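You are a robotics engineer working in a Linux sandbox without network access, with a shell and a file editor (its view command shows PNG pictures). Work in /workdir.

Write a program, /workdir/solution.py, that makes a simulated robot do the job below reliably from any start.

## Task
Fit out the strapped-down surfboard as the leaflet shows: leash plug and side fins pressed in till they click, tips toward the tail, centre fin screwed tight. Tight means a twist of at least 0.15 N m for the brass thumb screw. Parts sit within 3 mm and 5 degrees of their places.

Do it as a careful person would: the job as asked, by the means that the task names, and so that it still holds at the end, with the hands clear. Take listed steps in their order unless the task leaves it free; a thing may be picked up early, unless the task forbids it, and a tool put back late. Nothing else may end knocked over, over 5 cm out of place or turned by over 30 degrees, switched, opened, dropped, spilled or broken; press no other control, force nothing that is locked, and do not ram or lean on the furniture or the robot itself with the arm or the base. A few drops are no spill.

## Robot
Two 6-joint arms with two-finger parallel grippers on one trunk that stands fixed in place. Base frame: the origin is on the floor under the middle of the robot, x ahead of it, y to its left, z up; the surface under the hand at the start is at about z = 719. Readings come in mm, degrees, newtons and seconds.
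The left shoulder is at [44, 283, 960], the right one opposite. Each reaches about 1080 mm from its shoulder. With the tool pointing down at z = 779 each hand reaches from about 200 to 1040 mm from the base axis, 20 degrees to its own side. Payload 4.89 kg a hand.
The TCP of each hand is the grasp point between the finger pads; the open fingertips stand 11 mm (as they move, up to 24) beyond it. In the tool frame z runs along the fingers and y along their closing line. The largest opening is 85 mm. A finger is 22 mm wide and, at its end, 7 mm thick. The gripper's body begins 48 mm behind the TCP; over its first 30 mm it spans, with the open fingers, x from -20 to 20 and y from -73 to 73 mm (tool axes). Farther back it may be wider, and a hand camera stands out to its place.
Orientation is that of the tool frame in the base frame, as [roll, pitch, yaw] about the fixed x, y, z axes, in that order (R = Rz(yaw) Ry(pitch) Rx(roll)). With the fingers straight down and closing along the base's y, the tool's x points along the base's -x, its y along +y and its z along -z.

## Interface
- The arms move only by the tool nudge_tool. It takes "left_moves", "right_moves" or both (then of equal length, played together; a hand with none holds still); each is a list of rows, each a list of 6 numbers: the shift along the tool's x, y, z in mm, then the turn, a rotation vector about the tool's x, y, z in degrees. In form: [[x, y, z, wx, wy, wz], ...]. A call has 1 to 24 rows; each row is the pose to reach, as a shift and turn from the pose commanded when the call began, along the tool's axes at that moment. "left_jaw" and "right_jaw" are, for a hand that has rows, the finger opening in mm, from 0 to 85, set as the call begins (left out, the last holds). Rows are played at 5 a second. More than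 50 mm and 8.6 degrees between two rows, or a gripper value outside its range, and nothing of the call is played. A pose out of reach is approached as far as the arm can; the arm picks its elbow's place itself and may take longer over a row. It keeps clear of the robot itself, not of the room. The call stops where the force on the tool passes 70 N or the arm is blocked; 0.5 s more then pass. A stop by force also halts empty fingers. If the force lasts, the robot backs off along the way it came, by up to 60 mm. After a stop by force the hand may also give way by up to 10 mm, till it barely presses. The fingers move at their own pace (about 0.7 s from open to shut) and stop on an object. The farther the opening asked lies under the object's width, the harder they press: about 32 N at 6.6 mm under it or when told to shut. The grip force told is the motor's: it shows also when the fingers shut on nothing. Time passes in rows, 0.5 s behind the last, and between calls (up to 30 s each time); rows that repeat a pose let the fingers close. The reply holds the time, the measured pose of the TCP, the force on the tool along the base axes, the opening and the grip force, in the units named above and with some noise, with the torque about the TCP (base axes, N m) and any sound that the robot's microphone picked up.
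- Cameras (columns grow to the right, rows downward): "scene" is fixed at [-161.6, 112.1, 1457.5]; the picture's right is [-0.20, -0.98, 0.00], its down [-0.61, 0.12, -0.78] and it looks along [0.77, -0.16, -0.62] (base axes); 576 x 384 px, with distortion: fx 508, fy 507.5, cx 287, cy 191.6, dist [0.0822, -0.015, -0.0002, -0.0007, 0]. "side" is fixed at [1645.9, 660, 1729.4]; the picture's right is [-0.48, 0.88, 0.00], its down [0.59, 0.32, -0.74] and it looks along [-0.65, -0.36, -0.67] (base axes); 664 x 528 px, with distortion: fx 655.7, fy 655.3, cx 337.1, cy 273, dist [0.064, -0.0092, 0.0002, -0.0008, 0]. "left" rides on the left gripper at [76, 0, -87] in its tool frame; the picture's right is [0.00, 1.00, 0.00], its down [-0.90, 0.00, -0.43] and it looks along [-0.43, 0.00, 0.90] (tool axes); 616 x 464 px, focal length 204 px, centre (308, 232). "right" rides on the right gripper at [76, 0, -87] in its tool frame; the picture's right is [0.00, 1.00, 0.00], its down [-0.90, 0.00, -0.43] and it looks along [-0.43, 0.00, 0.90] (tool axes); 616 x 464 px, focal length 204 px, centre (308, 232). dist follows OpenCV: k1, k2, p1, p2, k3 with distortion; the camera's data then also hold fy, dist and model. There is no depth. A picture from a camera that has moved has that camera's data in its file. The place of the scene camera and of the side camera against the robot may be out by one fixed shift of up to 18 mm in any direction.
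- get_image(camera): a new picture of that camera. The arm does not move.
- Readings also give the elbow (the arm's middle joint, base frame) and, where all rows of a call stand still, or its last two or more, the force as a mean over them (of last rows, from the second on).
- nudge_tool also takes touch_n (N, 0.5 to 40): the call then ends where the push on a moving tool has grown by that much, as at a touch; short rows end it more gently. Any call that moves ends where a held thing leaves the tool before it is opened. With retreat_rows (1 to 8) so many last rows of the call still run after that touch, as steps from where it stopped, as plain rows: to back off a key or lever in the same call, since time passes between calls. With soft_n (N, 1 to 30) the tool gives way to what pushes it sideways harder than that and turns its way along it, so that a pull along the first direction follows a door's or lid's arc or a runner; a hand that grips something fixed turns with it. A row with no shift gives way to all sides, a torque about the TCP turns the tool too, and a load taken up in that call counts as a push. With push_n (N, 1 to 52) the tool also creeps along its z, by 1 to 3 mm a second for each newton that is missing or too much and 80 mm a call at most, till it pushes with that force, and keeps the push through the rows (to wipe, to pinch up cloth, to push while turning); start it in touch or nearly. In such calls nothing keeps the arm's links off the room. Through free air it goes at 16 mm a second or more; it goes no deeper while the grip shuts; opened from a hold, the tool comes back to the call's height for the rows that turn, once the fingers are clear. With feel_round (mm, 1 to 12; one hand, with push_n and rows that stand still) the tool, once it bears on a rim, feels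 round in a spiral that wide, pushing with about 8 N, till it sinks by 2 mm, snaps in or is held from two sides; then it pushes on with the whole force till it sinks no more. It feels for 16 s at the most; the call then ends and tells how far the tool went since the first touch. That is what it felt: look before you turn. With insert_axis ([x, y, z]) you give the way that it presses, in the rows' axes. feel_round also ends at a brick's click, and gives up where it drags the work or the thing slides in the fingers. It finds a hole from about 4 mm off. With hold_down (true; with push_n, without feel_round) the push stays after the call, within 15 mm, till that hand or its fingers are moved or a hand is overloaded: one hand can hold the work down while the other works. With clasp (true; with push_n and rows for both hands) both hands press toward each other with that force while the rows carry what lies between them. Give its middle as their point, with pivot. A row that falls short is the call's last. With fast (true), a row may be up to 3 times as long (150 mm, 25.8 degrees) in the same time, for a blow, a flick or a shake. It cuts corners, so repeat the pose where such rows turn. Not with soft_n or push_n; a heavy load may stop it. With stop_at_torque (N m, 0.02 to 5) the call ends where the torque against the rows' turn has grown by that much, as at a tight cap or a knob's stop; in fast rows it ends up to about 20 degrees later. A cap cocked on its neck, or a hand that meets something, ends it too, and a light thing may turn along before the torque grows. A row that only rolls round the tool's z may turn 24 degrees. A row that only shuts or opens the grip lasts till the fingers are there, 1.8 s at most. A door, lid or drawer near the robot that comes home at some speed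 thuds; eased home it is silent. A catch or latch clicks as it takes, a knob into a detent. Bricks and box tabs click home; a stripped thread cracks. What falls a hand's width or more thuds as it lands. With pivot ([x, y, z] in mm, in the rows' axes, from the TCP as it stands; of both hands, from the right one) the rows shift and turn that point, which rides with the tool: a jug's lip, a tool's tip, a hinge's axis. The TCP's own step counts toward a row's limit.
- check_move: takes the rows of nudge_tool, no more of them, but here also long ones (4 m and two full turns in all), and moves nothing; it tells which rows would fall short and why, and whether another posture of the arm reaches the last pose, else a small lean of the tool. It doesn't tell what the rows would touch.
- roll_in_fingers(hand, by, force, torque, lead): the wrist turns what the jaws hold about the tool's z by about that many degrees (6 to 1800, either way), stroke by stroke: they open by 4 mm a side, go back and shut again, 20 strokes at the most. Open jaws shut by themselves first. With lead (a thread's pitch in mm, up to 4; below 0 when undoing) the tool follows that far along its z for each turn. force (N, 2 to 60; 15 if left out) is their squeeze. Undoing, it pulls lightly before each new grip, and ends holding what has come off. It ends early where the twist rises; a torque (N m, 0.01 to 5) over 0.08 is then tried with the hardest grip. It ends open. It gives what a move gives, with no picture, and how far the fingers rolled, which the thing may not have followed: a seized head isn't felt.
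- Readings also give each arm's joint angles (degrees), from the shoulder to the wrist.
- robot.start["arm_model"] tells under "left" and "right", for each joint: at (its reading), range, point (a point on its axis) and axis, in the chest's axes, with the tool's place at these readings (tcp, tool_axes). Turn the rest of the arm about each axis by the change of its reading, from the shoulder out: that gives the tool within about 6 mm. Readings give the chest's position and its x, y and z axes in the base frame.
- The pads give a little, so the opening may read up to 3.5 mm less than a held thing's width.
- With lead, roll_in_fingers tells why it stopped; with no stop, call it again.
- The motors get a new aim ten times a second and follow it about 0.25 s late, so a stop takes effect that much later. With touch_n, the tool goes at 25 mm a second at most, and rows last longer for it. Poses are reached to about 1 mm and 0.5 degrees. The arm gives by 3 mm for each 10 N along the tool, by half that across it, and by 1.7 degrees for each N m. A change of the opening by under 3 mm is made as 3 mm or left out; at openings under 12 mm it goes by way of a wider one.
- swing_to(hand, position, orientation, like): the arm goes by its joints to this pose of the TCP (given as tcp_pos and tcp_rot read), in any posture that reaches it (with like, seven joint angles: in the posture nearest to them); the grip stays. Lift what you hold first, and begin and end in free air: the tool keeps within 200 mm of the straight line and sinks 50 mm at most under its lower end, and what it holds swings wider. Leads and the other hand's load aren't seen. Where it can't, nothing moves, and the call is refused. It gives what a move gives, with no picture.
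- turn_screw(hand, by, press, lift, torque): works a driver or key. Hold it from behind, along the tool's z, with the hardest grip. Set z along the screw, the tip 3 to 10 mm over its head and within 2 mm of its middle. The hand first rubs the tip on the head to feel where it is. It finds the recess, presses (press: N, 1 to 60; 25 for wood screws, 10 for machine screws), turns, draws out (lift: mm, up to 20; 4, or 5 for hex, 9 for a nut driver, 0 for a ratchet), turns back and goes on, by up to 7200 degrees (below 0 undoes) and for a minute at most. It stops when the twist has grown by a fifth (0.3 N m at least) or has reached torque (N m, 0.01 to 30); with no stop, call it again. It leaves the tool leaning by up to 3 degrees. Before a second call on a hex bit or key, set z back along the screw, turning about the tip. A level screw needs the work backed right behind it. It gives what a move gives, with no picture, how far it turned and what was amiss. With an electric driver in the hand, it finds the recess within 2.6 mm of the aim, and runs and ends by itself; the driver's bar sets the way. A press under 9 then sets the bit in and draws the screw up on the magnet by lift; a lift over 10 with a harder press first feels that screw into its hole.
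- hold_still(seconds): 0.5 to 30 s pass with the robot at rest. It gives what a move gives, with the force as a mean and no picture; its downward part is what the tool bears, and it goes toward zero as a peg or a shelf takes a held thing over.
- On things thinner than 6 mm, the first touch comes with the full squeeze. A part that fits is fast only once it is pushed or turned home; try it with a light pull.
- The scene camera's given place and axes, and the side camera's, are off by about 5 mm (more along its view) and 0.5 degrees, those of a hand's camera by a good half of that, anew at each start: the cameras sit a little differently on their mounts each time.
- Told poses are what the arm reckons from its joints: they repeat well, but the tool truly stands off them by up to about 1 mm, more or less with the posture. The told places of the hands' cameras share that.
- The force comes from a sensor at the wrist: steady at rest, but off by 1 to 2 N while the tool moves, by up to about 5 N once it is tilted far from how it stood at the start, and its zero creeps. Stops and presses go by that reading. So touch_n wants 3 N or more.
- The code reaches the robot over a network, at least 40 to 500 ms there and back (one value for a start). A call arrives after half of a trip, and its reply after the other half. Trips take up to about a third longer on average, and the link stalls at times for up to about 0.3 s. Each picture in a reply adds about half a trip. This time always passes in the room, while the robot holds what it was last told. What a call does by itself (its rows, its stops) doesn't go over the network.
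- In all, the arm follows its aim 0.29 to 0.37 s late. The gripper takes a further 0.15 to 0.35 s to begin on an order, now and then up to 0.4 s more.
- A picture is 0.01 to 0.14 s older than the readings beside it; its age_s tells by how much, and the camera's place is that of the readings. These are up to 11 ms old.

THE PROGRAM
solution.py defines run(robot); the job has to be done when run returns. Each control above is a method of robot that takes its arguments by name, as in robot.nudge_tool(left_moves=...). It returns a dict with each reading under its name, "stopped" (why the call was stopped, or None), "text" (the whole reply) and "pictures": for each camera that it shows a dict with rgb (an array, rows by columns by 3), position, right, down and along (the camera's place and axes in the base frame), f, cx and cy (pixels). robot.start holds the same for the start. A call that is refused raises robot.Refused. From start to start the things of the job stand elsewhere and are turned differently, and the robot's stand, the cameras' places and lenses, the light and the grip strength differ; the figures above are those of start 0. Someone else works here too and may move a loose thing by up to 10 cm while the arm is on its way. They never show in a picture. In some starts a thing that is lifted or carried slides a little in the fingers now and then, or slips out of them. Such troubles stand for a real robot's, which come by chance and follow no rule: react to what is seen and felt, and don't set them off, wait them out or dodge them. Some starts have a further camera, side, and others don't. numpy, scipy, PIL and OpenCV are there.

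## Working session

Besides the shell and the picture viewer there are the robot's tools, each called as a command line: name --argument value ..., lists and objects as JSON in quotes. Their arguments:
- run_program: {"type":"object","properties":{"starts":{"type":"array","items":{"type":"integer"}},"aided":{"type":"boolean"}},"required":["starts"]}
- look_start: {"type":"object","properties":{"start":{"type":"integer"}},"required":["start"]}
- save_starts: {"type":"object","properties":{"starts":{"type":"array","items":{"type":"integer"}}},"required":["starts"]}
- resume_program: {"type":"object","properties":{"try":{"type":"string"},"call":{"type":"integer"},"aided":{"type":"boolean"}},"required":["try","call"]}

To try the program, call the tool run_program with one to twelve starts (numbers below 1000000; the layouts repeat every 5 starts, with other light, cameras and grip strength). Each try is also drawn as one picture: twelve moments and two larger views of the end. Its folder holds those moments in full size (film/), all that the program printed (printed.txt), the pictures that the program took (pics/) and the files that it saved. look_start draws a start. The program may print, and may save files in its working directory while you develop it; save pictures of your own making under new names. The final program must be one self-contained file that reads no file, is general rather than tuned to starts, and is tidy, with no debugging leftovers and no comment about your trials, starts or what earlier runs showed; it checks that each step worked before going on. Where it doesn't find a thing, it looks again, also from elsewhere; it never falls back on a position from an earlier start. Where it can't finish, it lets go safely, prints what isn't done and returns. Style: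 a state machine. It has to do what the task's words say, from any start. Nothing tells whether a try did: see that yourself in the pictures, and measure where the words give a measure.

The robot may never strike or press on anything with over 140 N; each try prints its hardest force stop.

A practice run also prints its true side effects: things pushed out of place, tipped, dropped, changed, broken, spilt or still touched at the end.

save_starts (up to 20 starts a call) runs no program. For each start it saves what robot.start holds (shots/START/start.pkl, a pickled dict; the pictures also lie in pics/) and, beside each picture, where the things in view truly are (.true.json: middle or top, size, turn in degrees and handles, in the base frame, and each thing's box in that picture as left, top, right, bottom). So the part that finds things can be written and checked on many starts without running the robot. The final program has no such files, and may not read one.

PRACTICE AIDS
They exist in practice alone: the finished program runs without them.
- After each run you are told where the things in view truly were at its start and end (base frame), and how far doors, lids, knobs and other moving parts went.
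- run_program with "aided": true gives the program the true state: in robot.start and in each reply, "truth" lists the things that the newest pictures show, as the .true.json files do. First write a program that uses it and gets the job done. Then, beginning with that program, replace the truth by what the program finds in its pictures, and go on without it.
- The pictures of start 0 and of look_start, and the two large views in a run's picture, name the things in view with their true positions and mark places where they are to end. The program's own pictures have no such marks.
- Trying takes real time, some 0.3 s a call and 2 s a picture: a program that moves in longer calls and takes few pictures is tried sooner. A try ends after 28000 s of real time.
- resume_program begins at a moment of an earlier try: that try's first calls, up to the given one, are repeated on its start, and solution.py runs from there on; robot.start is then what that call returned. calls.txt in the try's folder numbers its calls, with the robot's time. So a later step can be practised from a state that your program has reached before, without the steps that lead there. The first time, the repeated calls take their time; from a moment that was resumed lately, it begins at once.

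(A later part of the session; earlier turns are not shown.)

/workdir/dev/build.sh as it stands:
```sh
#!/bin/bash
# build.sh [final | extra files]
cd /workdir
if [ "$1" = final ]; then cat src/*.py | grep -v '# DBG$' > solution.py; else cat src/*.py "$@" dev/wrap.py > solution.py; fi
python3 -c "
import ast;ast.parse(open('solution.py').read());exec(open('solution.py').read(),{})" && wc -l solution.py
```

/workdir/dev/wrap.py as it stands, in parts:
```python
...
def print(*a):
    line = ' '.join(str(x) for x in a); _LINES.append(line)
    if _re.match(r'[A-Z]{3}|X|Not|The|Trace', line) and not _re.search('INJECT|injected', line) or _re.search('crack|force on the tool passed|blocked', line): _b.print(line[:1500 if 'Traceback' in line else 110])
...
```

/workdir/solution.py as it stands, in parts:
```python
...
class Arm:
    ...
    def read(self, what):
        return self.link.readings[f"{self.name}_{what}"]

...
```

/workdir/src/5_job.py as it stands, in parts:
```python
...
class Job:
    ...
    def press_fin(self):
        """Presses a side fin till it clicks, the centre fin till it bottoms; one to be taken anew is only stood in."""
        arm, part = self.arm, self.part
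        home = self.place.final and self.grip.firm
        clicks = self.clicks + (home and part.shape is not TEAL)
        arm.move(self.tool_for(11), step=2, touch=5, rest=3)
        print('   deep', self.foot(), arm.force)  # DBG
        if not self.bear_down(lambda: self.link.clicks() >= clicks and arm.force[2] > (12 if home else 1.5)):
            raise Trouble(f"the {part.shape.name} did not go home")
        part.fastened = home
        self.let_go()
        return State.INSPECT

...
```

```bash
cd /workdir && for s in 68 77; do echo == $s; sed -n '/far front fin/,/near front fin/p' runs/048_start$s/dbg.txt | grep -E "cost|in hand|shown|^[A-Z]{4}|shut|Found|sits|   aim|board near" | awk '/aim/{n++; if(n<=2||n%9==0)print; next}{n=0; print}' | sed -E 's/ E\[.*//; s/  +/ /g; s/ side fin//' | cut -c1-110; done
```

```text
== 68
far front fin right cost 712 g0 lean 0 0 to [-300. -135. 1.] 
 shut 5.2 41.1 [0.94 0.17 0.15] [-0.21 0.21 0.36 -0.1 -0.1 0.26]
 board near [-0.2 0.87 -0.08 0. 0. 0.05] 1.0 43
 aim [0. 0.] at [0.15 0.52] 7.7 F [0.45 0.35 0.09] False
 board near [-1.08 0.42 -0.44 0. 0. 0.24] 0.61 37
 sits orange [-0.77 -0.07 0.59 0.03 -0.42 0. ] 0.9 55 paint 0.79 right [ -9.11 -137.36 158.77] 
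far front fin left cost 426 g150E lean 53 53 to [-300. 135. 1.] final
 shut 64.1 43.6 [-0.31 -0.81 2.18] [-1.2 -0.05 -0.98 -0.23 -0.2 -0.21]
 in hand [ 0.66 0.26 -3.37 -0.15 -2.99 0.35] 0.88
 board near [0.57 0.29 0.1 0. 0. 0.04] 0.95 61
 aim [0. 0.] at [0.9 0.01] 1.3 F [-0.76 -1.1 0.42] False
 aim [ 0. -0.7] at [ 0.1 -0.35] 1.7 F [-0.2 -0.86 0.42] False
 aim [1.6 0.7] at [1.25 0.78] 0.3 F [-0.64 -0.76 0.52] False
 aim [ 1.6 -2.1] at [ 1.76 -2.58] -1.1 F [-0.27 -0.16 0.92] False
 aim [-1.6 2.8] at [-1.39 2.79] -3.9 F [-0.37 -0.59 1.52] False
ENTER: the orange does not go in
 shown [-0.15 3.01 -1.58 -1.47 -2.88 0.45] 0.82 55 2
 in hand [ 0.11 0.22 0.45 0.05 -0.43 0.06] 0.77
 board near [0.36 0.37 0.16 0. 0. 0.05] 1.0 64
 aim [0. 0.] at [-0.36 0.06] -2.8 F [ 0.63 -0.39 1.43] False
 aim [ 0. -0.7] at [-0.06 -0.98] -2.9 F [ 0.39 -0.25 1.53] False
 aim [1.6 0.7] at [1.5 0.93] -2.4 F [ 0.49 -0.22 1.33] False
 aim [ 1.6 -2.1] at [ 1.45 -2.23] -3.0 F [0.51 0.09 0.93] False
 aim [-1.6 2.8] at [-1.63 2.44] -2.7 F [-0.2 -0.8 1.23] False
ENTER: the orange does not go in
 shown [-1.03 0.13 -0.09 -4.46 -2.7 0.53] 0.71 49 2
 in hand [-0.47 0.13 -0.18 0.18 -0.47 -0.02] 0.7
 board near [0.28 0.26 0.04 0. 0. 0.07] 1.0 64
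 aim [0. 0.] at [0.27 0.51] -3.7 F [-0.39 -0.28 3.88] False
 aim [ 0. -0.7] at [ 0.84 -0.6 ] -3.8 F [-0.05 0.67 1.62] False
ENTER: the orange is not in the fingers
Found orange 0.94 269 [-287. 87. 3.]
far front fin left cost 1483 g340D lean 45 45 to [-376. -166. 3.] 
Found orange 0.87 259 [-367. -169. 3.]
far front fin left cost 1225 g300D lean 5 5 to [-377. -172. 3.] 
Found orange 0.82 245 [-377. -217. 3.]
far front fin right cost 743 g25 lean 90 25 to [-300. -135. 1.] 
 shut 4.3 40.4 [-0.33 0.42 -0.01] [-0.06 -0.15 0.07 0.1 -0.03 -0.1 ]
 board near [ 0.07 0.94 -0.05 0. 0. -0.04] 1.0 25
 aim [0. 0.] at [-0.04 0.2 ] 8.1 F [0.1 0.87 0.58] False
 board near [-0.99 0.44 -0.32 0. 0. 0.22] 0.57 35
 sits orange [-1.76 -0.07 0.35 0.01 -0.45 -0. ] 0.9 56 paint 0.79 right [ -7.73 -137.35 158.42] 
far front fin left cost 478 g150E lean 53 53 to [-300. 135. 1.] final
 shut 64.4 44.0 [-0.7 -2.14 2.67] [-1.37 -0.62 -1.14 0.06 0.01 -0.39]
 in hand [ 0.02 0.62 -2.96 0.15 -1.28 -0.08] 0.81
 board near [0.5 0.52 0.05 0. 0. 0.01] 1.0 64
 aim [0. 0.] at [-0.29 0.45] 8.2 F [ 0.34 -0.76 -0.74] False
 board near [ 0.22 0.28 -0.39 0. 0. -0.02] 0.53 34
 sits orange [ 0.08 -0.1 0.4 0.05 -0.01 -0. ] 0.92 56 paint 0.87 left [ -14.46 -140.35 163.98] 
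near front fin right cost 211 g0 lean 0 0 to [-300. -135. 1.] final
== 77
far front fin right cost 722 g10 lean 10 10 to [-300. -135. 1.] 
 shut 4.8 29.9 [-0.45 0.14 0.45] [ 1.25 0.12 -1.21 0.02 0.1 -0.1 ]
 board near [ 0.53 -0.31 -0.06 0. 0. 0.08] 1.0 31
 aim [0. 0.] at [-0.43 -0.48] 3.5 F [0.52 0.41 0.83] False
 aim [ 0. -0.7] at [-0.44 -0.91] 11.3 F [0.24 0.58 0.2 ] False
 board near [ 0.36 -0.2 -0.27 0. 0. 0.03] 0.59 36
 sits orange [ 0.08 -0.02 0.47 -0.07 0.22 0. ] 0.87 52 paint 0.82 right [ -13.5 -141.82 162.34] 
far front fin left cost 426 g150E lean 53 53 to [-300. 135. 1.] final
 shut 63.6 31.8 [0.51 0.1 2.3 ] [-1.6 -0.56 -1.83 0.2 -0.27 -0.14]
 in hand [-0.41 0.19 -0.05 0.21 0.47 -0.16] 0.88
 board near [-0.53 -0.69 -0.5 0. 0. -0.02] 1.0 64
 aim [0. 0.] at [ 0.96 -0.76] -0.3 F [-0.28 0.1 1.55] False
 aim [ 0. -0.7] at [ 0.8 -1.66] -0.4 F [-0.39 0.18 0.55] False
 board near [-0.05 -0.66 -0.54 0. 0. -0. ] 0.48 31
 sits orange [ 0.03 -0.13 -0. 0.08 0.15 -0. ] 0.92 55 paint 0.85 left [ -12.06 -139.17 164.74] 
near front fin right cost 221 g10 lean 10 10 to [-300. -135. 1.] final
```

```bash
cd /workdir && sed -n '/near front fin/,/far rear fin/p' runs/048_start77/dbg.txt | grep -E "cost|in hand|shown|^[A-Z]{4}|shut|Found|sits|   aim" | awk '/aim/{n++; if(n<=2||n%9==0)print; next}{n=0; print}' | sed -E 's/ E\[.*//; s/  +/ /g; s/ side fin//' | cut -c1-110; echo; sed -n '/cost 426/,/ENTER/p' runs/048_start68/dbg.txt | grep "   aim" | head -9 | sed -E 's/  +/ /g'; python3 - <<'E'
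import glob,re
for f in sorted(glob.glob('/workdir/runs/0[3-4]*/dbg.txt')):
    k=None
    for l in open(f):
        m=re.match(r'(.*?) (left|right) cost \d+ (g\w+) lean (\d+) (\d+)',l)
        if m or re.match('[A-Z]{4}',l):
            if k and k[3]: print(*k, l.split(':')[0] if not m else '')
            k=[f[14:-8].replace('_start',' '),m[3]+' '+m[4],'',0] if m and m[3][:2]=='g1' and m[3][-1]=='E' else None
        if k and l.startswith('  shut'): k[1]+=' grip '+l.split()[2]
        if k and l.startswith('  in hand'): k[2]=' '.join(l.split()[2:])
        if k and l.startswith('   aim'): k[3]+=1
E
```

```text
near front fin right cost 221 g10 lean 10 10 to [-300. -135. 1.] final
 shut 4.8 30.2 [-1.27 -0.36 0.52] [ 1.09 0.73 -1.47 -0.15 0.2 -0.27]
CARRY: the orange is not in the fingers
Found orange 0.86 86 [-294. -138. 59.]
near front fin left cost 209 g0 lean 0 0 to [-300. -135. 1.] final
 shut 5.2 30.3 [ 0.66 -0.63 0.48] [ 0.3 0.72 -0.28 0.03 -0.09 0.25]
CARRY: the left arm stopped: stopped in row 2 (left hand): the force on the tool changed by as much as was ask
 shown [ 1.14 -0.25 -37.62 -0. 1.67 0. ] 0.59 42 3
 aim [0. 0.] at [-0.53 0.39] -2.0 F [-0.14 0.22 1.16] False
 aim [ 0. -0.7] at [-0.03 -1. ] -1.8 F [0.27 0.19 0.76] False
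 aim [1.6 0.7] at [0.93 0.57] -1.9 F [ 0.01 -0.06 1.26] False
 aim [ 1.6 -2.1] at [ 1.15 -1.14] -2.1 F [ 0.24 -0.23 0.56] False
 aim [-1.6 2.8] at [-1.55 3.09] -2.1 F [-0.26 -0.3 1.26] False
ENTER: the orange does not go in
 shown [-3.05 -0.13 -0.9 0. 1.58 -0. ] 0.85 91 3
 aim [0. 0.] at [-0.01 0.44] -0.5 F [-0.06 0.31 -0.31] False
 aim [ 0. -0.7] at [-0.33 -1.38] -1.1 F [-0.01 0.02 0.99] False
 aim [1.6 0.7] at [ 1.2 -0.17] 2.4 F [ 0.1 -0.06 0.09] False
 aim [ 1.6 -2.1] at [ 1.28 -3.2 ] 4.5 F [ 0.02 0.43 -0.31] False
ENTER: the orange is not in the fingers
Found orange 0.89 89 [-293. -136. 49.]
near front fin left cost 209 g0 lean 11 0 to [-300. -135. 1.] final
 shut 5.2 30.1 [ 0.64 -0.47 0.61] [-0.35 -0.14 0.21 0.15 -0.03 -0. ]
 aim [0. 0.] at [-0.05 -0.09] 8.0 F [-0.1 0.29 0.17] False
 sits orange [-0.11 -0.08 0.42 0. -0.06 0. ] 0.92 55 paint 0.82 left [ -12.22 -138.55 163.79] 
far rear fin right cost 253 g45 lean 45 45 to [-150. 110. 1.] final

 aim [0. 0.] at [0.9 0.01] 1.3 F [-0.76 -1.1 0.42] False
 aim [ 0. -0.7] at [ 0.1 -0.35] 1.7 F [-0.2 -0.86 0.42] False
 aim [0. 0.7] at [0.28 0.51] 0.6 F [-0.76 -0.28 0.72] False
 aim [ 0. -1.4] at [-0.07 -1.08] -1.2 F [ 0.04 -0.18 1.02] False
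 aim [0. 1.4] at [0.01 1.93] -1.3 F [-0.49 -0.11 0.62] False
 aim [1.6 0. ] at [1.76 0.53] -0.8 F [-0.41 0.01 1.22] False
 aim [-1.6 0. ] at [-1.84 0.9 ] 0.4 F [0.19 0.06 1.02] False
 aim [ 1.6 -0.7] at [ 1.36 -0.05] -0.8 F [-0.36 0.23 1.12] False
 aim [1.6 0.7] at [1.25 0.78] 0.3 F [-0.64 -0.76 0.52] False
038 0 g150E 40 grip 31.9 [-1.22 -0.94 -2.89 -0.25 1.05 0. ] 0.53 6 
038 2 g150E 53 grip 36.1 [ 0.05 0.4 -1.9 0.15 -0.76 -0.08] 0.87 1 
038 3 g150E 54 grip 40.0 [ 0.78 -0.3 -1.44 0.38 0.31 -0.8 ] 0.85 12 ENTER
038 3 g150E 53 grip 40.5 [-1.05 0.31 -3.37 0.14 -0.61 -0.1 ] 0.87 16 
038 4 g150E 40 grip 44.0 [ 0.19 0.48 -0.88 0.39 0.2 -0.04] 0.9 1 
038 4 g150E 40 grip 43.2 [-1.11 1.13 -5.07 0.19 -0.87 -0.08] 0.84 1 
038 4 g150E 40 grip 42.7 [-1.12 0.64 -5.61 -0.04 -0.88 -0. ] 0.82 1 
039 102 g150E 40 grip 38.7 [-0.01 0.74 -4.47 0.43 -0.45 0.21] 0.9 3 
039 103 g150E 53 grip 43.2 [-0.3 0.19 -2.18 0.45 -0.26 -0.05] 0.88 2 
041 47 g150E 53 grip 38.5 [ 1.27 1.07 -2.77 0.13 -2.27 -0.11] 0.84 2 
041 48 g150E 53 grip 29.7 [-0.14 1.06 0.01 0.49 0.66 -0.1 ] 0.85 3 
041 52 g150E 53 grip 28.5 [-1.2 1.36 -1.94 0.23 0.13 -0.16] 0.81 4 
041 53 g150E 53 grip 38.4 [-0.59 0.68 -4.06 0.2 -1.38 -0.19] 0.81 1 
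042 105 g150E 40 grip 34.7 [-0.88 0.18 -1.74 0.24 1.04 -0.1 ] 0.95 1 
042 111 g150E 40 grip 35.4 [-0.34 0.69 -1.25 0.29 0.59 -0.07] 0.95 1 
045 127 g150E 53 grip 37.0 [-0.09 0.12 -2.75 0.13 -0.74 0.13] 0.91 1 
045 128 g150E 53 grip 34.2 [ 0.04 0.13 -1.79 0.14 -0.47 -0.1 ] 0.85 1 
045 129 g150E 40 grip 34.6 [-0.42 0.73 -1.91 0.35 0.33 0.11] 0.92 1 
046 127 g150E 40 grip 38.3 [-0.38 0.8 -3.96 0.23 -0.65 0.24] 0.82 1 
046 128 g150E 40 grip 34.7 [-0.57 0.81 -3.67 0.29 -0.15 0.22] 0.87 1 
046 129 g170E 40 grip 34.3 [ 0. 0. 0. -0. -0. -0.] 0.0 4 
046 130 g150E 40 grip 44.0 [-0.8 2. -4. 0.2 -0.51 0.23] 0.81 1 
047 57 g150E 53 grip 43.1 [ 0.04 1.15 -2.43 0.19 -0.75 -0.26] 0.85 1 
047 58 g150E 53 grip 32.5 [-1.01 -0.42 -2.2 0.16 0.62 -0.23] 0.89 3 
047 62 g150E 53 grip 32.1 [ 0.57 -1.4 -4.02 0.24 -4.49 0.07] 0.46 1 ENTER
047 62 g150E 53 grip 31.4 [ 0.09 0.14 -1.48 0.21 -0.37 -0.17] 0.86 1 
047 63 g150E 53 grip 32.3 [-0.37 0.07 -1.28 0.11 -0.33 -0.09] 0.88 2 
047 67 g150E 53 grip 33.4 [-0.38 0.52 -2.8 0.33 -0.13 -0.1 ] 0.85 1 
048 68 g150E 53 grip 43.6 [ 0.66 0.26 -3.37 -0.15 -2.99 0.35] 0.88 27 ENTER
048 68 g150E 53 grip 44.0 [ 0.02 0.62 -2.96 0.15 -1.28 -0.08] 0.81 1 
048 72 g150E 53 grip 35.8 [-0.38 0.66 -3.57 0.23 -1.33 -0.29] 0.83 1 
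048 73 g150E 53 grip 35.7 [-0.36 0.23 -1.87 0.2 -0.64 -0.26] 0.82 1 
048 77 g150E 53 grip 31.8 [-0.41 0.19 -0.05 0.21 0.47 -0.16] 0.88 4 
048 78 g150E 53 grip 37.5 [-0.6 0.18 -1.38 0.2 0.48 -0.08] 0.91 3 
048 82 g150E 53 grip 33.0 [-0.09 0.12 -2.39 0.23 -0.82 -0.24] 0.86 1 
```

```bash
cd /workdir && cp -r src /tmp/src_v048; dev/build.sh final; awk 'length>120{print FILENAME": "FNR}' solution.py; grep -n -i -E "DBG|truth|pickle|open\(|expect\(|TODO|start [0-9]|earlier run" solution.py | grep -v "self.todo\|todo\["; grep -n "print(" solution.py; python3 -m pyflakes solution.py 2>&1 | head; python3 - <<'E'
import ast,collections,re
s=open('/workdir/solution.py').read(); t=ast.parse(s); c=collections.Counter(re.findall(r'\w+',s))
names={n.name for n in ast.walk(t) if isinstance(n,(ast.FunctionDef,ast.ClassDef))}|{n.id for n in ast.walk(t) if isinstance(n,ast.Name) and isinstance(n.ctx,ast.Store)}|{n.attr for n in ast.walk(t) if isinstance(n,ast.Attribute) and isinstance(n.ctx,ast.Store)}
print([n for n in names if c[n]<2 and n.upper() not in c])
E
```

```text
1940 solution.py
1428:                print(f"{state.name}: {trouble}")
1430:        print("Not done: " + ", ".join(step.name for step in self.todo) if self.todo else "All parts are fitted.")
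1921:            print(f"The {shape.name} is nowhere to be seen.")
python3.13: No module named pyflakes
[]
```

run_program --starts '[79,80,81,83,84,85,86,87,88,89,92,93]'

```text
start 79: the program ran to its end; ended at 719 s after 225 calls; force stops 1, the hardest at 70 N; side effects: none; picture: runs/049_start79/film.png
truly, at the start (base frame, mm): teal centre fin middle [462.0, -69.0, 797.0], turned -121.0 degrees; orange side fin middle [406.0, -59.0, 786.0], turned -121.0 degrees; orange side fin middle [543.0, -140.0, 786.0], turned -121.0 degrees; yellow side fin middle [362.0, -30.0, 775.0], turned -121.0 degrees; yellow side fin middle [498.0, -111.0, 775.0], turned -121.0 degrees; brass thumb screw middle [419.0, 59.0, 739.0], turned -121.0 degrees; red leash plug middle [456.0, 25.0, 745.0], turned -123.0 degrees; leaflet middle [903.0, -42.0, 851.0], turned -106.0 degrees
truly, at the end (base frame, mm): teal centre fin middle [760.0, 298.0, 868.0], turned -121.0 degrees; orange side fin middle [962.0, 373.0, 858.0], turned -121.0 degrees; orange side fin middle [729.0, 511.0, 858.0], turned -121.0 degrees; yellow side fin middle [865.0, 259.0, 847.0], turned -121.0 degrees; yellow side fin middle [675.0, 371.0, 847.0], turned -121.0 degrees; brass thumb screw middle [801.0, 367.0, 811.0], turned -106.0 degrees; red leash plug middle [698.0, 194.0, 802.0], turned -120.0 degrees; truck hanger middle [249.0, -749.0, 798.0], turned -121.0 degrees; leaflet middle [574.0, -884.0, 851.0], turned -121.0 degrees
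All parts are fitted.

start 80: the program ran to its end; ended at 850 s after 250 calls; force stops 0; side effects: none; picture: runs/049_start80/film.png
truly, at the start (base frame, mm): teal centre fin middle [439.0, -121.0, 798.0], turned -129.0 degrees; orange side fin middle [386.0, -103.0, 787.0], turned -129.0 degrees; orange side fin middle [510.0, -203.0, 787.0], turned -129.0 degrees; yellow side fin middle [346.0, -68.0, 776.0], turned -129.0 degrees; yellow side fin middle [470.0, -168.0, 776.0], turned -129.0 degrees; brass thumb screw middle [415.0, 11.0, 741.0], turned -129.0 degrees; red leash plug middle [465.0, -30.0, 746.0], turned -133.0 degrees; leaflet middle [791.0, -195.0, 852.0], turned -130.0 degrees
truly, at the end (base frame, mm): teal centre fin middle [786.0, 200.0, 869.0], turned -129.0 degrees; orange side fin middle [786.0, 415.0, 859.0], turned -129.0 degrees; orange side fin middle [997.0, 246.0, 859.0], turned -129.0 degrees; yellow side fin middle [885.0, 147.0, 848.0], turned -129.0 degrees; yellow side fin middle [713.0, 285.0, 848.0], turned -129.0 degrees; brass thumb screw middle [837.0, 262.0, 813.0], turned -99.0 degrees; red leash plug middle [710.0, 106.0, 803.0], turned -128.0 degrees
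ENTER: the yellow side fin touches too early
All parts are fitted.

start 81: the program ran to its end; ended at 711 s after 229 calls; force stops 0; side effects: none; picture: runs/049_start81/film.png
truly, at the start (base frame, mm): teal centre fin middle [485.0, -61.0, 794.0], turned -122.0 degrees; orange side fin middle [429.0, -50.0, 783.0], turned -122.0 degrees; orange side fin middle [564.0, -134.0, 783.0], turned -122.0 degrees; yellow side fin middle [386.0, -20.0, 773.0], turned -122.0 degrees; yellow side fin middle [521.0, -104.0, 773.0], turned -122.0 degrees; brass thumb screw middle [444.0, 67.0, 737.0], turned -122.0 degrees; red leash plug middle [494.0, 32.0, 743.0], turned -117.0 degrees
truly, at the end (base frame, mm): teal centre fin middle [791.0, 300.0, 866.0], turned -122.0 degrees; orange side fin middle [994.0, 370.0, 855.0], turned -122.0 degrees; orange side fin middle [765.0, 513.0, 855.0], turned -122.0 degrees; yellow side fin middle [894.0, 258.0, 845.0], turned -122.0 degrees; yellow side fin middle [708.0, 374.0, 845.0], turned -122.0 degrees; brass thumb screw middle [833.0, 367.0, 809.0], turned -108.0 degrees; red leash plug middle [727.0, 196.0, 800.0], turned 58.0 degrees; truck hanger middle [258.0, -737.0, 795.0], turned -122.0 degrees; leaflet middle [580.0, -878.0, 848.0], turned -122.0 degrees
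All parts are fitted.

start 83: the program ran to its end; ended at 816 s after 283 calls; force stops 0; side effects: none; picture: runs/049_start83/film.png
truly, at the start (base frame, mm): teal centre fin middle [665.0, -516.0, 801.0], turned -104.0 degrees; orange side fin middle [608.0, -522.0, 790.0], turned -104.0 degrees; orange side fin middle [763.0, -560.0, 790.0], turned -104.0 degrees; yellow side fin middle [557.0, -507.0, 779.0], turned -104.0 degrees; yellow side fin middle [712.0, -545.0, 779.0], turned -104.0 degrees; brass thumb screw middle [586.0, -406.0, 743.0], turned -104.0 degrees; red leash plug middle [645.0, -427.0, 749.0], turned -110.0 degrees
truly, at the end (base frame, mm): teal centre fin middle [844.0, -77.0, 872.0], turned -104.0 degrees; orange side fin middle [1015.0, 52.0, 862.0], turned -104.0 degrees; orange side fin middle [753.0, 117.0, 862.0], turned -104.0 degrees; yellow side fin middle [955.0, -85.0, 851.0], turned -104.0 degrees; yellow side fin middle [742.0, -32.0, 851.0], turned -104.0 degrees; brass thumb screw middle [863.0, 0.0, 815.0], turned -70.0 degrees; red leash plug middle [815.0, -196.0, 806.0], turned -105.0 degrees
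All parts are fitted.

start 84: the program ran to its end; ended at 1725 s after 476 calls; force stops 0; side effects: none; picture: runs/049_start84/film.png
truly, at the start (base frame, mm): teal centre fin middle [462.0, -69.0, 797.0], turned -121.0 degrees; orange side fin middle [406.0, -59.0, 786.0], turned -121.0 degrees; orange side fin middle [543.0, -140.0, 786.0], turned -121.0 degrees; yellow side fin middle [362.0, -30.0, 775.0], turned -121.0 degrees; yellow side fin middle [498.0, -111.0, 775.0], turned -121.0 degrees; brass thumb screw middle [419.0, 59.0, 739.0], turned -121.0 degrees; red leash plug middle [456.0, 25.0, 745.0], turned -123.0 degrees
truly, at the end (base frame, mm): teal centre fin middle [760.0, 298.0, 868.0], turned -121.0 degrees; orange side fin middle [962.0, 373.0, 858.0], turned -121.0 degrees; orange side fin middle [729.0, 511.0, 858.0], turned -121.0 degrees; yellow side fin middle [865.0, 259.0, 847.0], turned -121.0 degrees; yellow side fin middle [675.0, 371.0, 847.0], turned -121.0 degrees; brass thumb screw middle [801.0, 367.0, 811.0], turned 121.0 degrees; red leash plug middle [698.0, 194.0, 802.0], turned -123.0 degrees; truck hanger middle [249.0, -749.0, 798.0], turned -121.0 degrees; leaflet middle [574.0, -884.0, 851.0], turned -121.0 degrees
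CARRY: the part slipped out of the left hand
CARRY: the part slipped out of the left hand
CARRY: the part slipped out of the left hand
CARRY: the part slipped out of the left hand
All parts are fitted.

start 85: the program ran to its end; ended at 775 s after 245 calls; force stops 0; side effects: none; picture: runs/049_start85/film.png
truly, at the start (base frame, mm): teal centre fin middle [439.0, -121.0, 798.0], turned -129.0 degrees; orange side fin middle [386.0, -103.0, 787.0], turned -129.0 degrees; orange side fin middle [510.0, -203.0, 787.0], turned -129.0 degrees; yellow side fin middle [346.0, -68.0, 776.0], turned -129.0 degrees; yellow side fin middle [470.0, -168.0, 776.0], turned -129.0 degrees; brass thumb screw middle [415.0, 11.0, 741.0], turned -129.0 degrees; red leash plug middle [465.0, -30.0, 746.0], turned -133.0 degrees; leaflet middle [791.0, -195.0, 852.0], turned -130.0 degrees
truly, at the end (base frame, mm): teal centre fin middle [787.0, 200.0, 869.0], turned -129.0 degrees; orange side fin middle [786.0, 415.0, 859.0], turned -129.0 degrees; orange side fin middle [997.0, 246.0, 859.0], turned -129.0 degrees; yellow side fin middle [885.0, 147.0, 848.0], turned -129.0 degrees; yellow side fin middle [713.0, 285.0, 848.0], turned -129.0 degrees; brass thumb screw middle [837.0, 262.0, 813.0], turned -112.0 degrees; red leash plug middle [710.0, 106.0, 803.0], turned -129.0 degrees
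All parts are fitted.

start 86: the program ran to its end; ended at 861 s after 271 calls; force stops 0; side effects: none; picture: runs/049_start86/film.png
truly, at the start (base frame, mm): teal centre fin middle [485.0, -61.0, 794.0], turned -122.0 degrees; orange side fin middle [429.0, -50.0, 783.0], turned -122.0 degrees; orange side fin middle [564.0, -134.0, 783.0], turned -122.0 degrees; yellow side fin middle [386.0, -20.0, 773.0], turned -122.0 degrees; yellow side fin middle [521.0, -104.0, 773.0], turned -122.0 degrees; brass thumb screw middle [444.0, 67.0, 737.0], turned -122.0 degrees; red leash plug middle [494.0, 32.0, 743.0], turned -117.0 degrees
truly, at the end (base frame, mm): teal centre fin middle [791.0, 300.0, 866.0], turned -122.0 degrees; orange side fin middle [994.0, 370.0, 855.0], turned -122.0 degrees; orange side fin middle [765.0, 513.0, 855.0], turned -122.0 degrees; yellow side fin middle [894.0, 258.0, 845.0], turned -122.0 degrees; yellow side fin middle [708.0, 374.0, 845.0], turned -122.0 degrees; brass thumb screw middle [833.0, 367.0, 809.0], turned -105.0 degrees; red leash plug middle [727.0, 196.0, 800.0], turned 58.0 degrees; truck hanger middle [258.0, -737.0, 795.0], turned -122.0 degrees; leaflet middle [580.0, -878.0, 848.0], turned -122.0 degrees
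CARRY: the part slipped out of the left hand
All parts are fitted.

start 87: the program ran to its end; ended at 931 s after 298 calls; force stops 0; side effects: none; picture: runs/049_start87/film.png
truly, at the start (base frame, mm): teal centre fin middle [708.0, -456.0, 804.0], turned -99.0 degrees; orange side fin middle [653.0, -467.0, 793.0], turned -99.0 degrees; orange side fin middle [810.0, -492.0, 793.0], turned -99.0 degrees; yellow side fin middle [601.0, -457.0, 782.0], turned -99.0 degrees; yellow side fin middle [758.0, -481.0, 782.0], turned -99.0 degrees; brass thumb screw middle [621.0, -354.0, 746.0], turned -99.0 degrees; red leash plug middle [678.0, -368.0, 752.0], turned -101.0 degrees
truly, at the end (base frame, mm): teal centre fin middle [848.0, -4.0, 875.0], turned -99.0 degrees; orange side fin middle [1007.0, 140.0, 865.0], turned -99.0 degrees; orange side fin middle [741.0, 182.0, 865.0], turned -99.0 degrees; yellow side fin middle [960.0, -2.0, 854.0], turned -99.0 degrees; yellow side fin middle [743.0, 32.0, 854.0], turned -99.0 degrees; brass thumb screw middle [861.0, 75.0, 818.0], turned -68.0 degrees; red leash plug middle [830.0, -124.0, 809.0], turned -99.0 degrees
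CARRY: the part slipped out of the right hand
All parts are fitted.

start 88: the program ran to its end; ended at 885 s after 291 calls; force stops 0; side effects: none; picture: runs/049_start88/film.png
truly, at the start (base frame, mm): teal centre fin middle [665.0, -516.0, 801.0], turned -104.0 degrees; orange side fin middle [608.0, -522.0, 790.0], turned -104.0 degrees; orange side fin middle [763.0, -560.0, 790.0], turned -104.0 degrees; yellow side fin middle [557.0, -507.0, 779.0], turned -104.0 degrees; yellow side fin middle [712.0, -545.0, 779.0], turned -104.0 degrees; brass thumb screw middle [586.0, -406.0, 743.0], turned -104.0 degrees; red leash plug middle [645.0, -427.0, 749.0], turned -110.0 degrees
truly, at the end (base frame, mm): teal centre fin middle [844.0, -78.0, 872.0], turned -104.0 degrees; orange side fin middle [1015.0, 52.0, 862.0], turned -104.0 degrees; orange side fin middle [753.0, 117.0, 862.0], turned -104.0 degrees; yellow side fin middle [955.0, -85.0, 851.0], turned -104.0 degrees; yellow side fin middle [742.0, -32.0, 851.0], turned -104.0 degrees; brass thumb screw middle [863.0, 0.0, 815.0], turned -88.0 degrees; red leash plug middle [815.0, -196.0, 806.0], turned -104.0 degrees
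ENTER: the orange side fin touches too early
All parts are fitted.

start 89: the program ran to its end; ended at 844 s after 252 calls; force stops 0; side effects: none; picture: runs/049_start89/film.png
truly, at the start (base frame, mm): teal centre fin middle [462.0, -69.0, 797.0], turned -121.0 degrees; orange side fin middle [406.0, -59.0, 786.0], turned -121.0 degrees; orange side fin middle [543.0, -140.0, 786.0], turned -121.0 degrees; yellow side fin middle [362.0, -30.0, 775.0], turned -121.0 degrees; yellow side fin middle [498.0, -111.0, 775.0], turned -121.0 degrees; brass thumb screw middle [419.0, 59.0, 739.0], turned -121.0 degrees; red leash plug middle [456.0, 25.0, 745.0], turned -123.0 degrees; leaflet middle [903.0, -42.0, 851.0], turned -106.0 degrees
truly, at the end (base frame, mm): teal centre fin middle [760.0, 298.0, 868.0], turned -121.0 degrees; orange side fin middle [961.0, 373.0, 858.0], turned -121.0 degrees; orange side fin middle [729.0, 511.0, 858.0], turned -121.0 degrees; yellow side fin middle [864.0, 259.0, 847.0], turned -121.0 degrees; yellow side fin middle [675.0, 371.0, 847.0], turned -121.0 degrees; brass thumb screw middle [801.0, 367.0, 811.0], turned -107.0 degrees; red leash plug middle [698.0, 194.0, 802.0], turned -121.0 degrees; truck hanger middle [249.0, -749.0, 798.0], turned -121.0 degrees; leaflet middle [574.0, -884.0, 851.0], turned -121.0 degrees
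CARRY: the part slipped out of the left hand
All parts are fitted.

start 92: the program ran to its end; ended at 1121 s after 339 calls; force stops 0; side effects: none; picture: runs/049_start92/film.png
truly, at the start (base frame, mm): teal centre fin middle [708.0, -456.0, 804.0], turned -99.0 degrees; orange side fin middle [653.0, -467.0, 793.0], turned -99.0 degrees; orange side fin middle [810.0, -492.0, 793.0], turned -99.0 degrees; yellow side fin middle [601.0, -457.0, 782.0], turned -99.0 degrees; yellow side fin middle [758.0, -481.0, 782.0], turned -99.0 degrees; brass thumb screw middle [621.0, -354.0, 746.0], turned -99.0 degrees; red leash plug middle [678.0, -368.0, 752.0], turned -101.0 degrees
truly, at the end (base frame, mm): teal centre fin middle [848.0, -4.0, 875.0], turned -99.0 degrees; orange side fin middle [1007.0, 140.0, 865.0], turned -99.0 degrees; orange side fin middle [741.0, 182.0, 865.0], turned -99.0 degrees; yellow side fin middle [960.0, -2.0, 854.0], turned -99.0 degrees; yellow side fin middle [743.0, 32.0, 854.0], turned -99.0 degrees; brass thumb screw middle [861.0, 75.0, 818.0], turned -69.0 degrees; red leash plug middle [830.0, -124.0, 809.0], turned -98.0 degrees
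CARRY: the part slipped out of the right hand
CARRY: the part slipped out of the left hand
ENTER: the orange side fin touches too early
All parts are fitted.

start 93: the program ran to its end; ended at 1571 s after 499 calls; force stops 0; side effects: none; picture: runs/049_start93/film.png
truly, at the start (base frame, mm): teal centre fin middle [665.0, -516.0, 801.0], turned -104.0 degrees; orange side fin middle [608.0, -522.0, 790.0], turned -104.0 degrees; orange side fin middle [763.0, -560.0, 790.0], turned -104.0 degrees; yellow side fin middle [557.0, -507.0, 779.0], turned -104.0 degrees; yellow side fin middle [712.0, -545.0, 779.0], turned -104.0 degrees; brass thumb screw middle [586.0, -406.0, 743.0], turned -104.0 degrees; red leash plug middle [645.0, -427.0, 749.0], turned -110.0 degrees
truly, at the end (base frame, mm): teal centre fin middle [843.0, -78.0, 872.0], turned -104.0 degrees; orange side fin middle [1015.0, 52.0, 862.0], turned -104.0 degrees; orange side fin middle [753.0, 117.0, 862.0], turned -104.0 degrees; yellow side fin middle [955.0, -85.0, 851.0], turned -104.0 degrees; yellow side fin middle [742.0, -32.0, 851.0], turned -104.0 degrees; brass thumb screw middle [863.0, 0.0, 815.0], turned 48.0 degrees; red leash plug middle [815.0, -196.0, 806.0], turned -104.0 degrees
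CARRY: the part slipped out of the right hand
ENTER: the yellow side fin touches too early
All parts are fitted.
```

View /workdir/runs/049_start84/film.png

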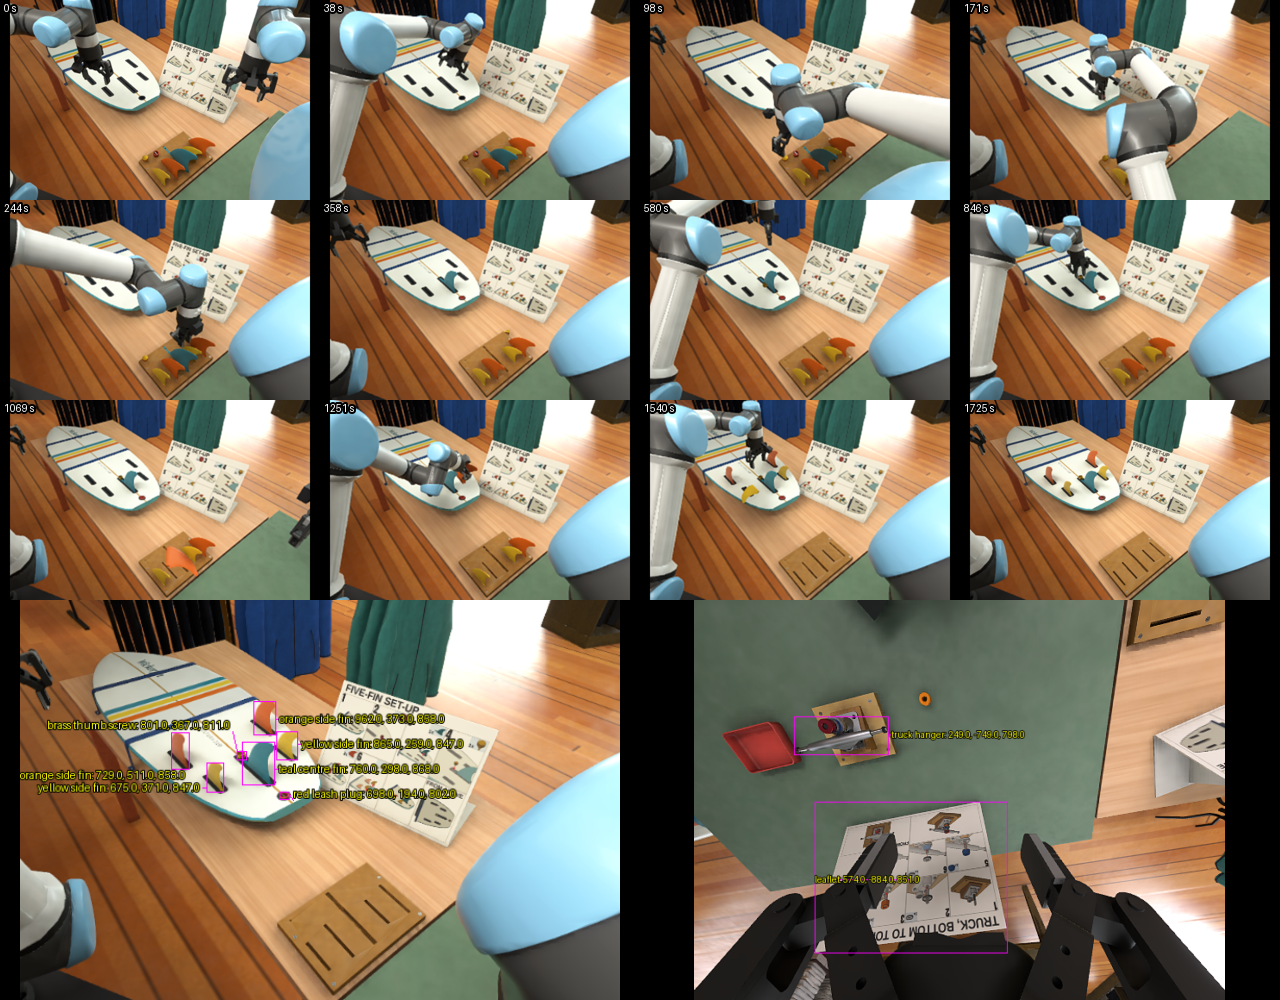

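```bash
cd /workdir && cp solution.py /tmp/solution_v049.py; ls runs/049_start79; head -3 runs/049_start79/calls.txt | cut -c1-200; grep -n -i -E "limit|70" runs/049_start79/calls.txt | grep -i -E "limit|stop" | cut -c1-220; grep -n roll_in runs/049_start79/calls.txt | cut -c1-220; grep -B7 -A3 "passed its limit" runs/048_start74/dbg.txt | cut -c1-150
```

```text
calls.txt
film
film.png
pics
printed.txt
solution.py
1 5.7 s nudge_tool
2 9.6 s nudge_tool
3 9.8 s get_image
126:126 362.1 s roll_in_fingers
127:127 412.1 s roll_in_fingers
128:128 470.1 s roll_in_fingers
   press [ 0.09  0.05 -1.5 ] tool over mouth 36.4 F [ 2.44 -0.88  9.42] 0.0
   press [ 0.12  0.19 -5.  ] tool over mouth 32.9 F [ 2.81 -0.84  7.84] 0.0
   press [ 0.12  0.19 -5.3 ] tool over mouth 32.6 F [ 3.86 -1.28 11.47] 0.0
   press [ 0.09  0.05 -5.8 ] tool over mouth 32.1 F [ 4.75 -1.64 14.96] 0.0
   press [ 0.09  0.05 -6.3 ] tool over mouth 31.6 F [ 5.67 -1.92 18.39] 0.0
   press [ 0.   0.  -6.8] tool over mouth 31.1 F [ 6.57 -2.23 21.87] 0.0
   press [ 0.   0.  -7.3] tool over mouth 30.6 F [ 7.37 -2.56 25.37] 0.0
      #72 nudge_tool ['heard: snap', 'stopped in row 4 (right hand): the force on the tool passed its limit at 70 N (the readings are from after the s
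   press [ -0.22  -0.02 -11.4 ] tool over mouth 26.5 F [ 8.18 -3.71 30.77] 0.0
   proud 0.03707494375260012
== #74 t=175 inspect
```

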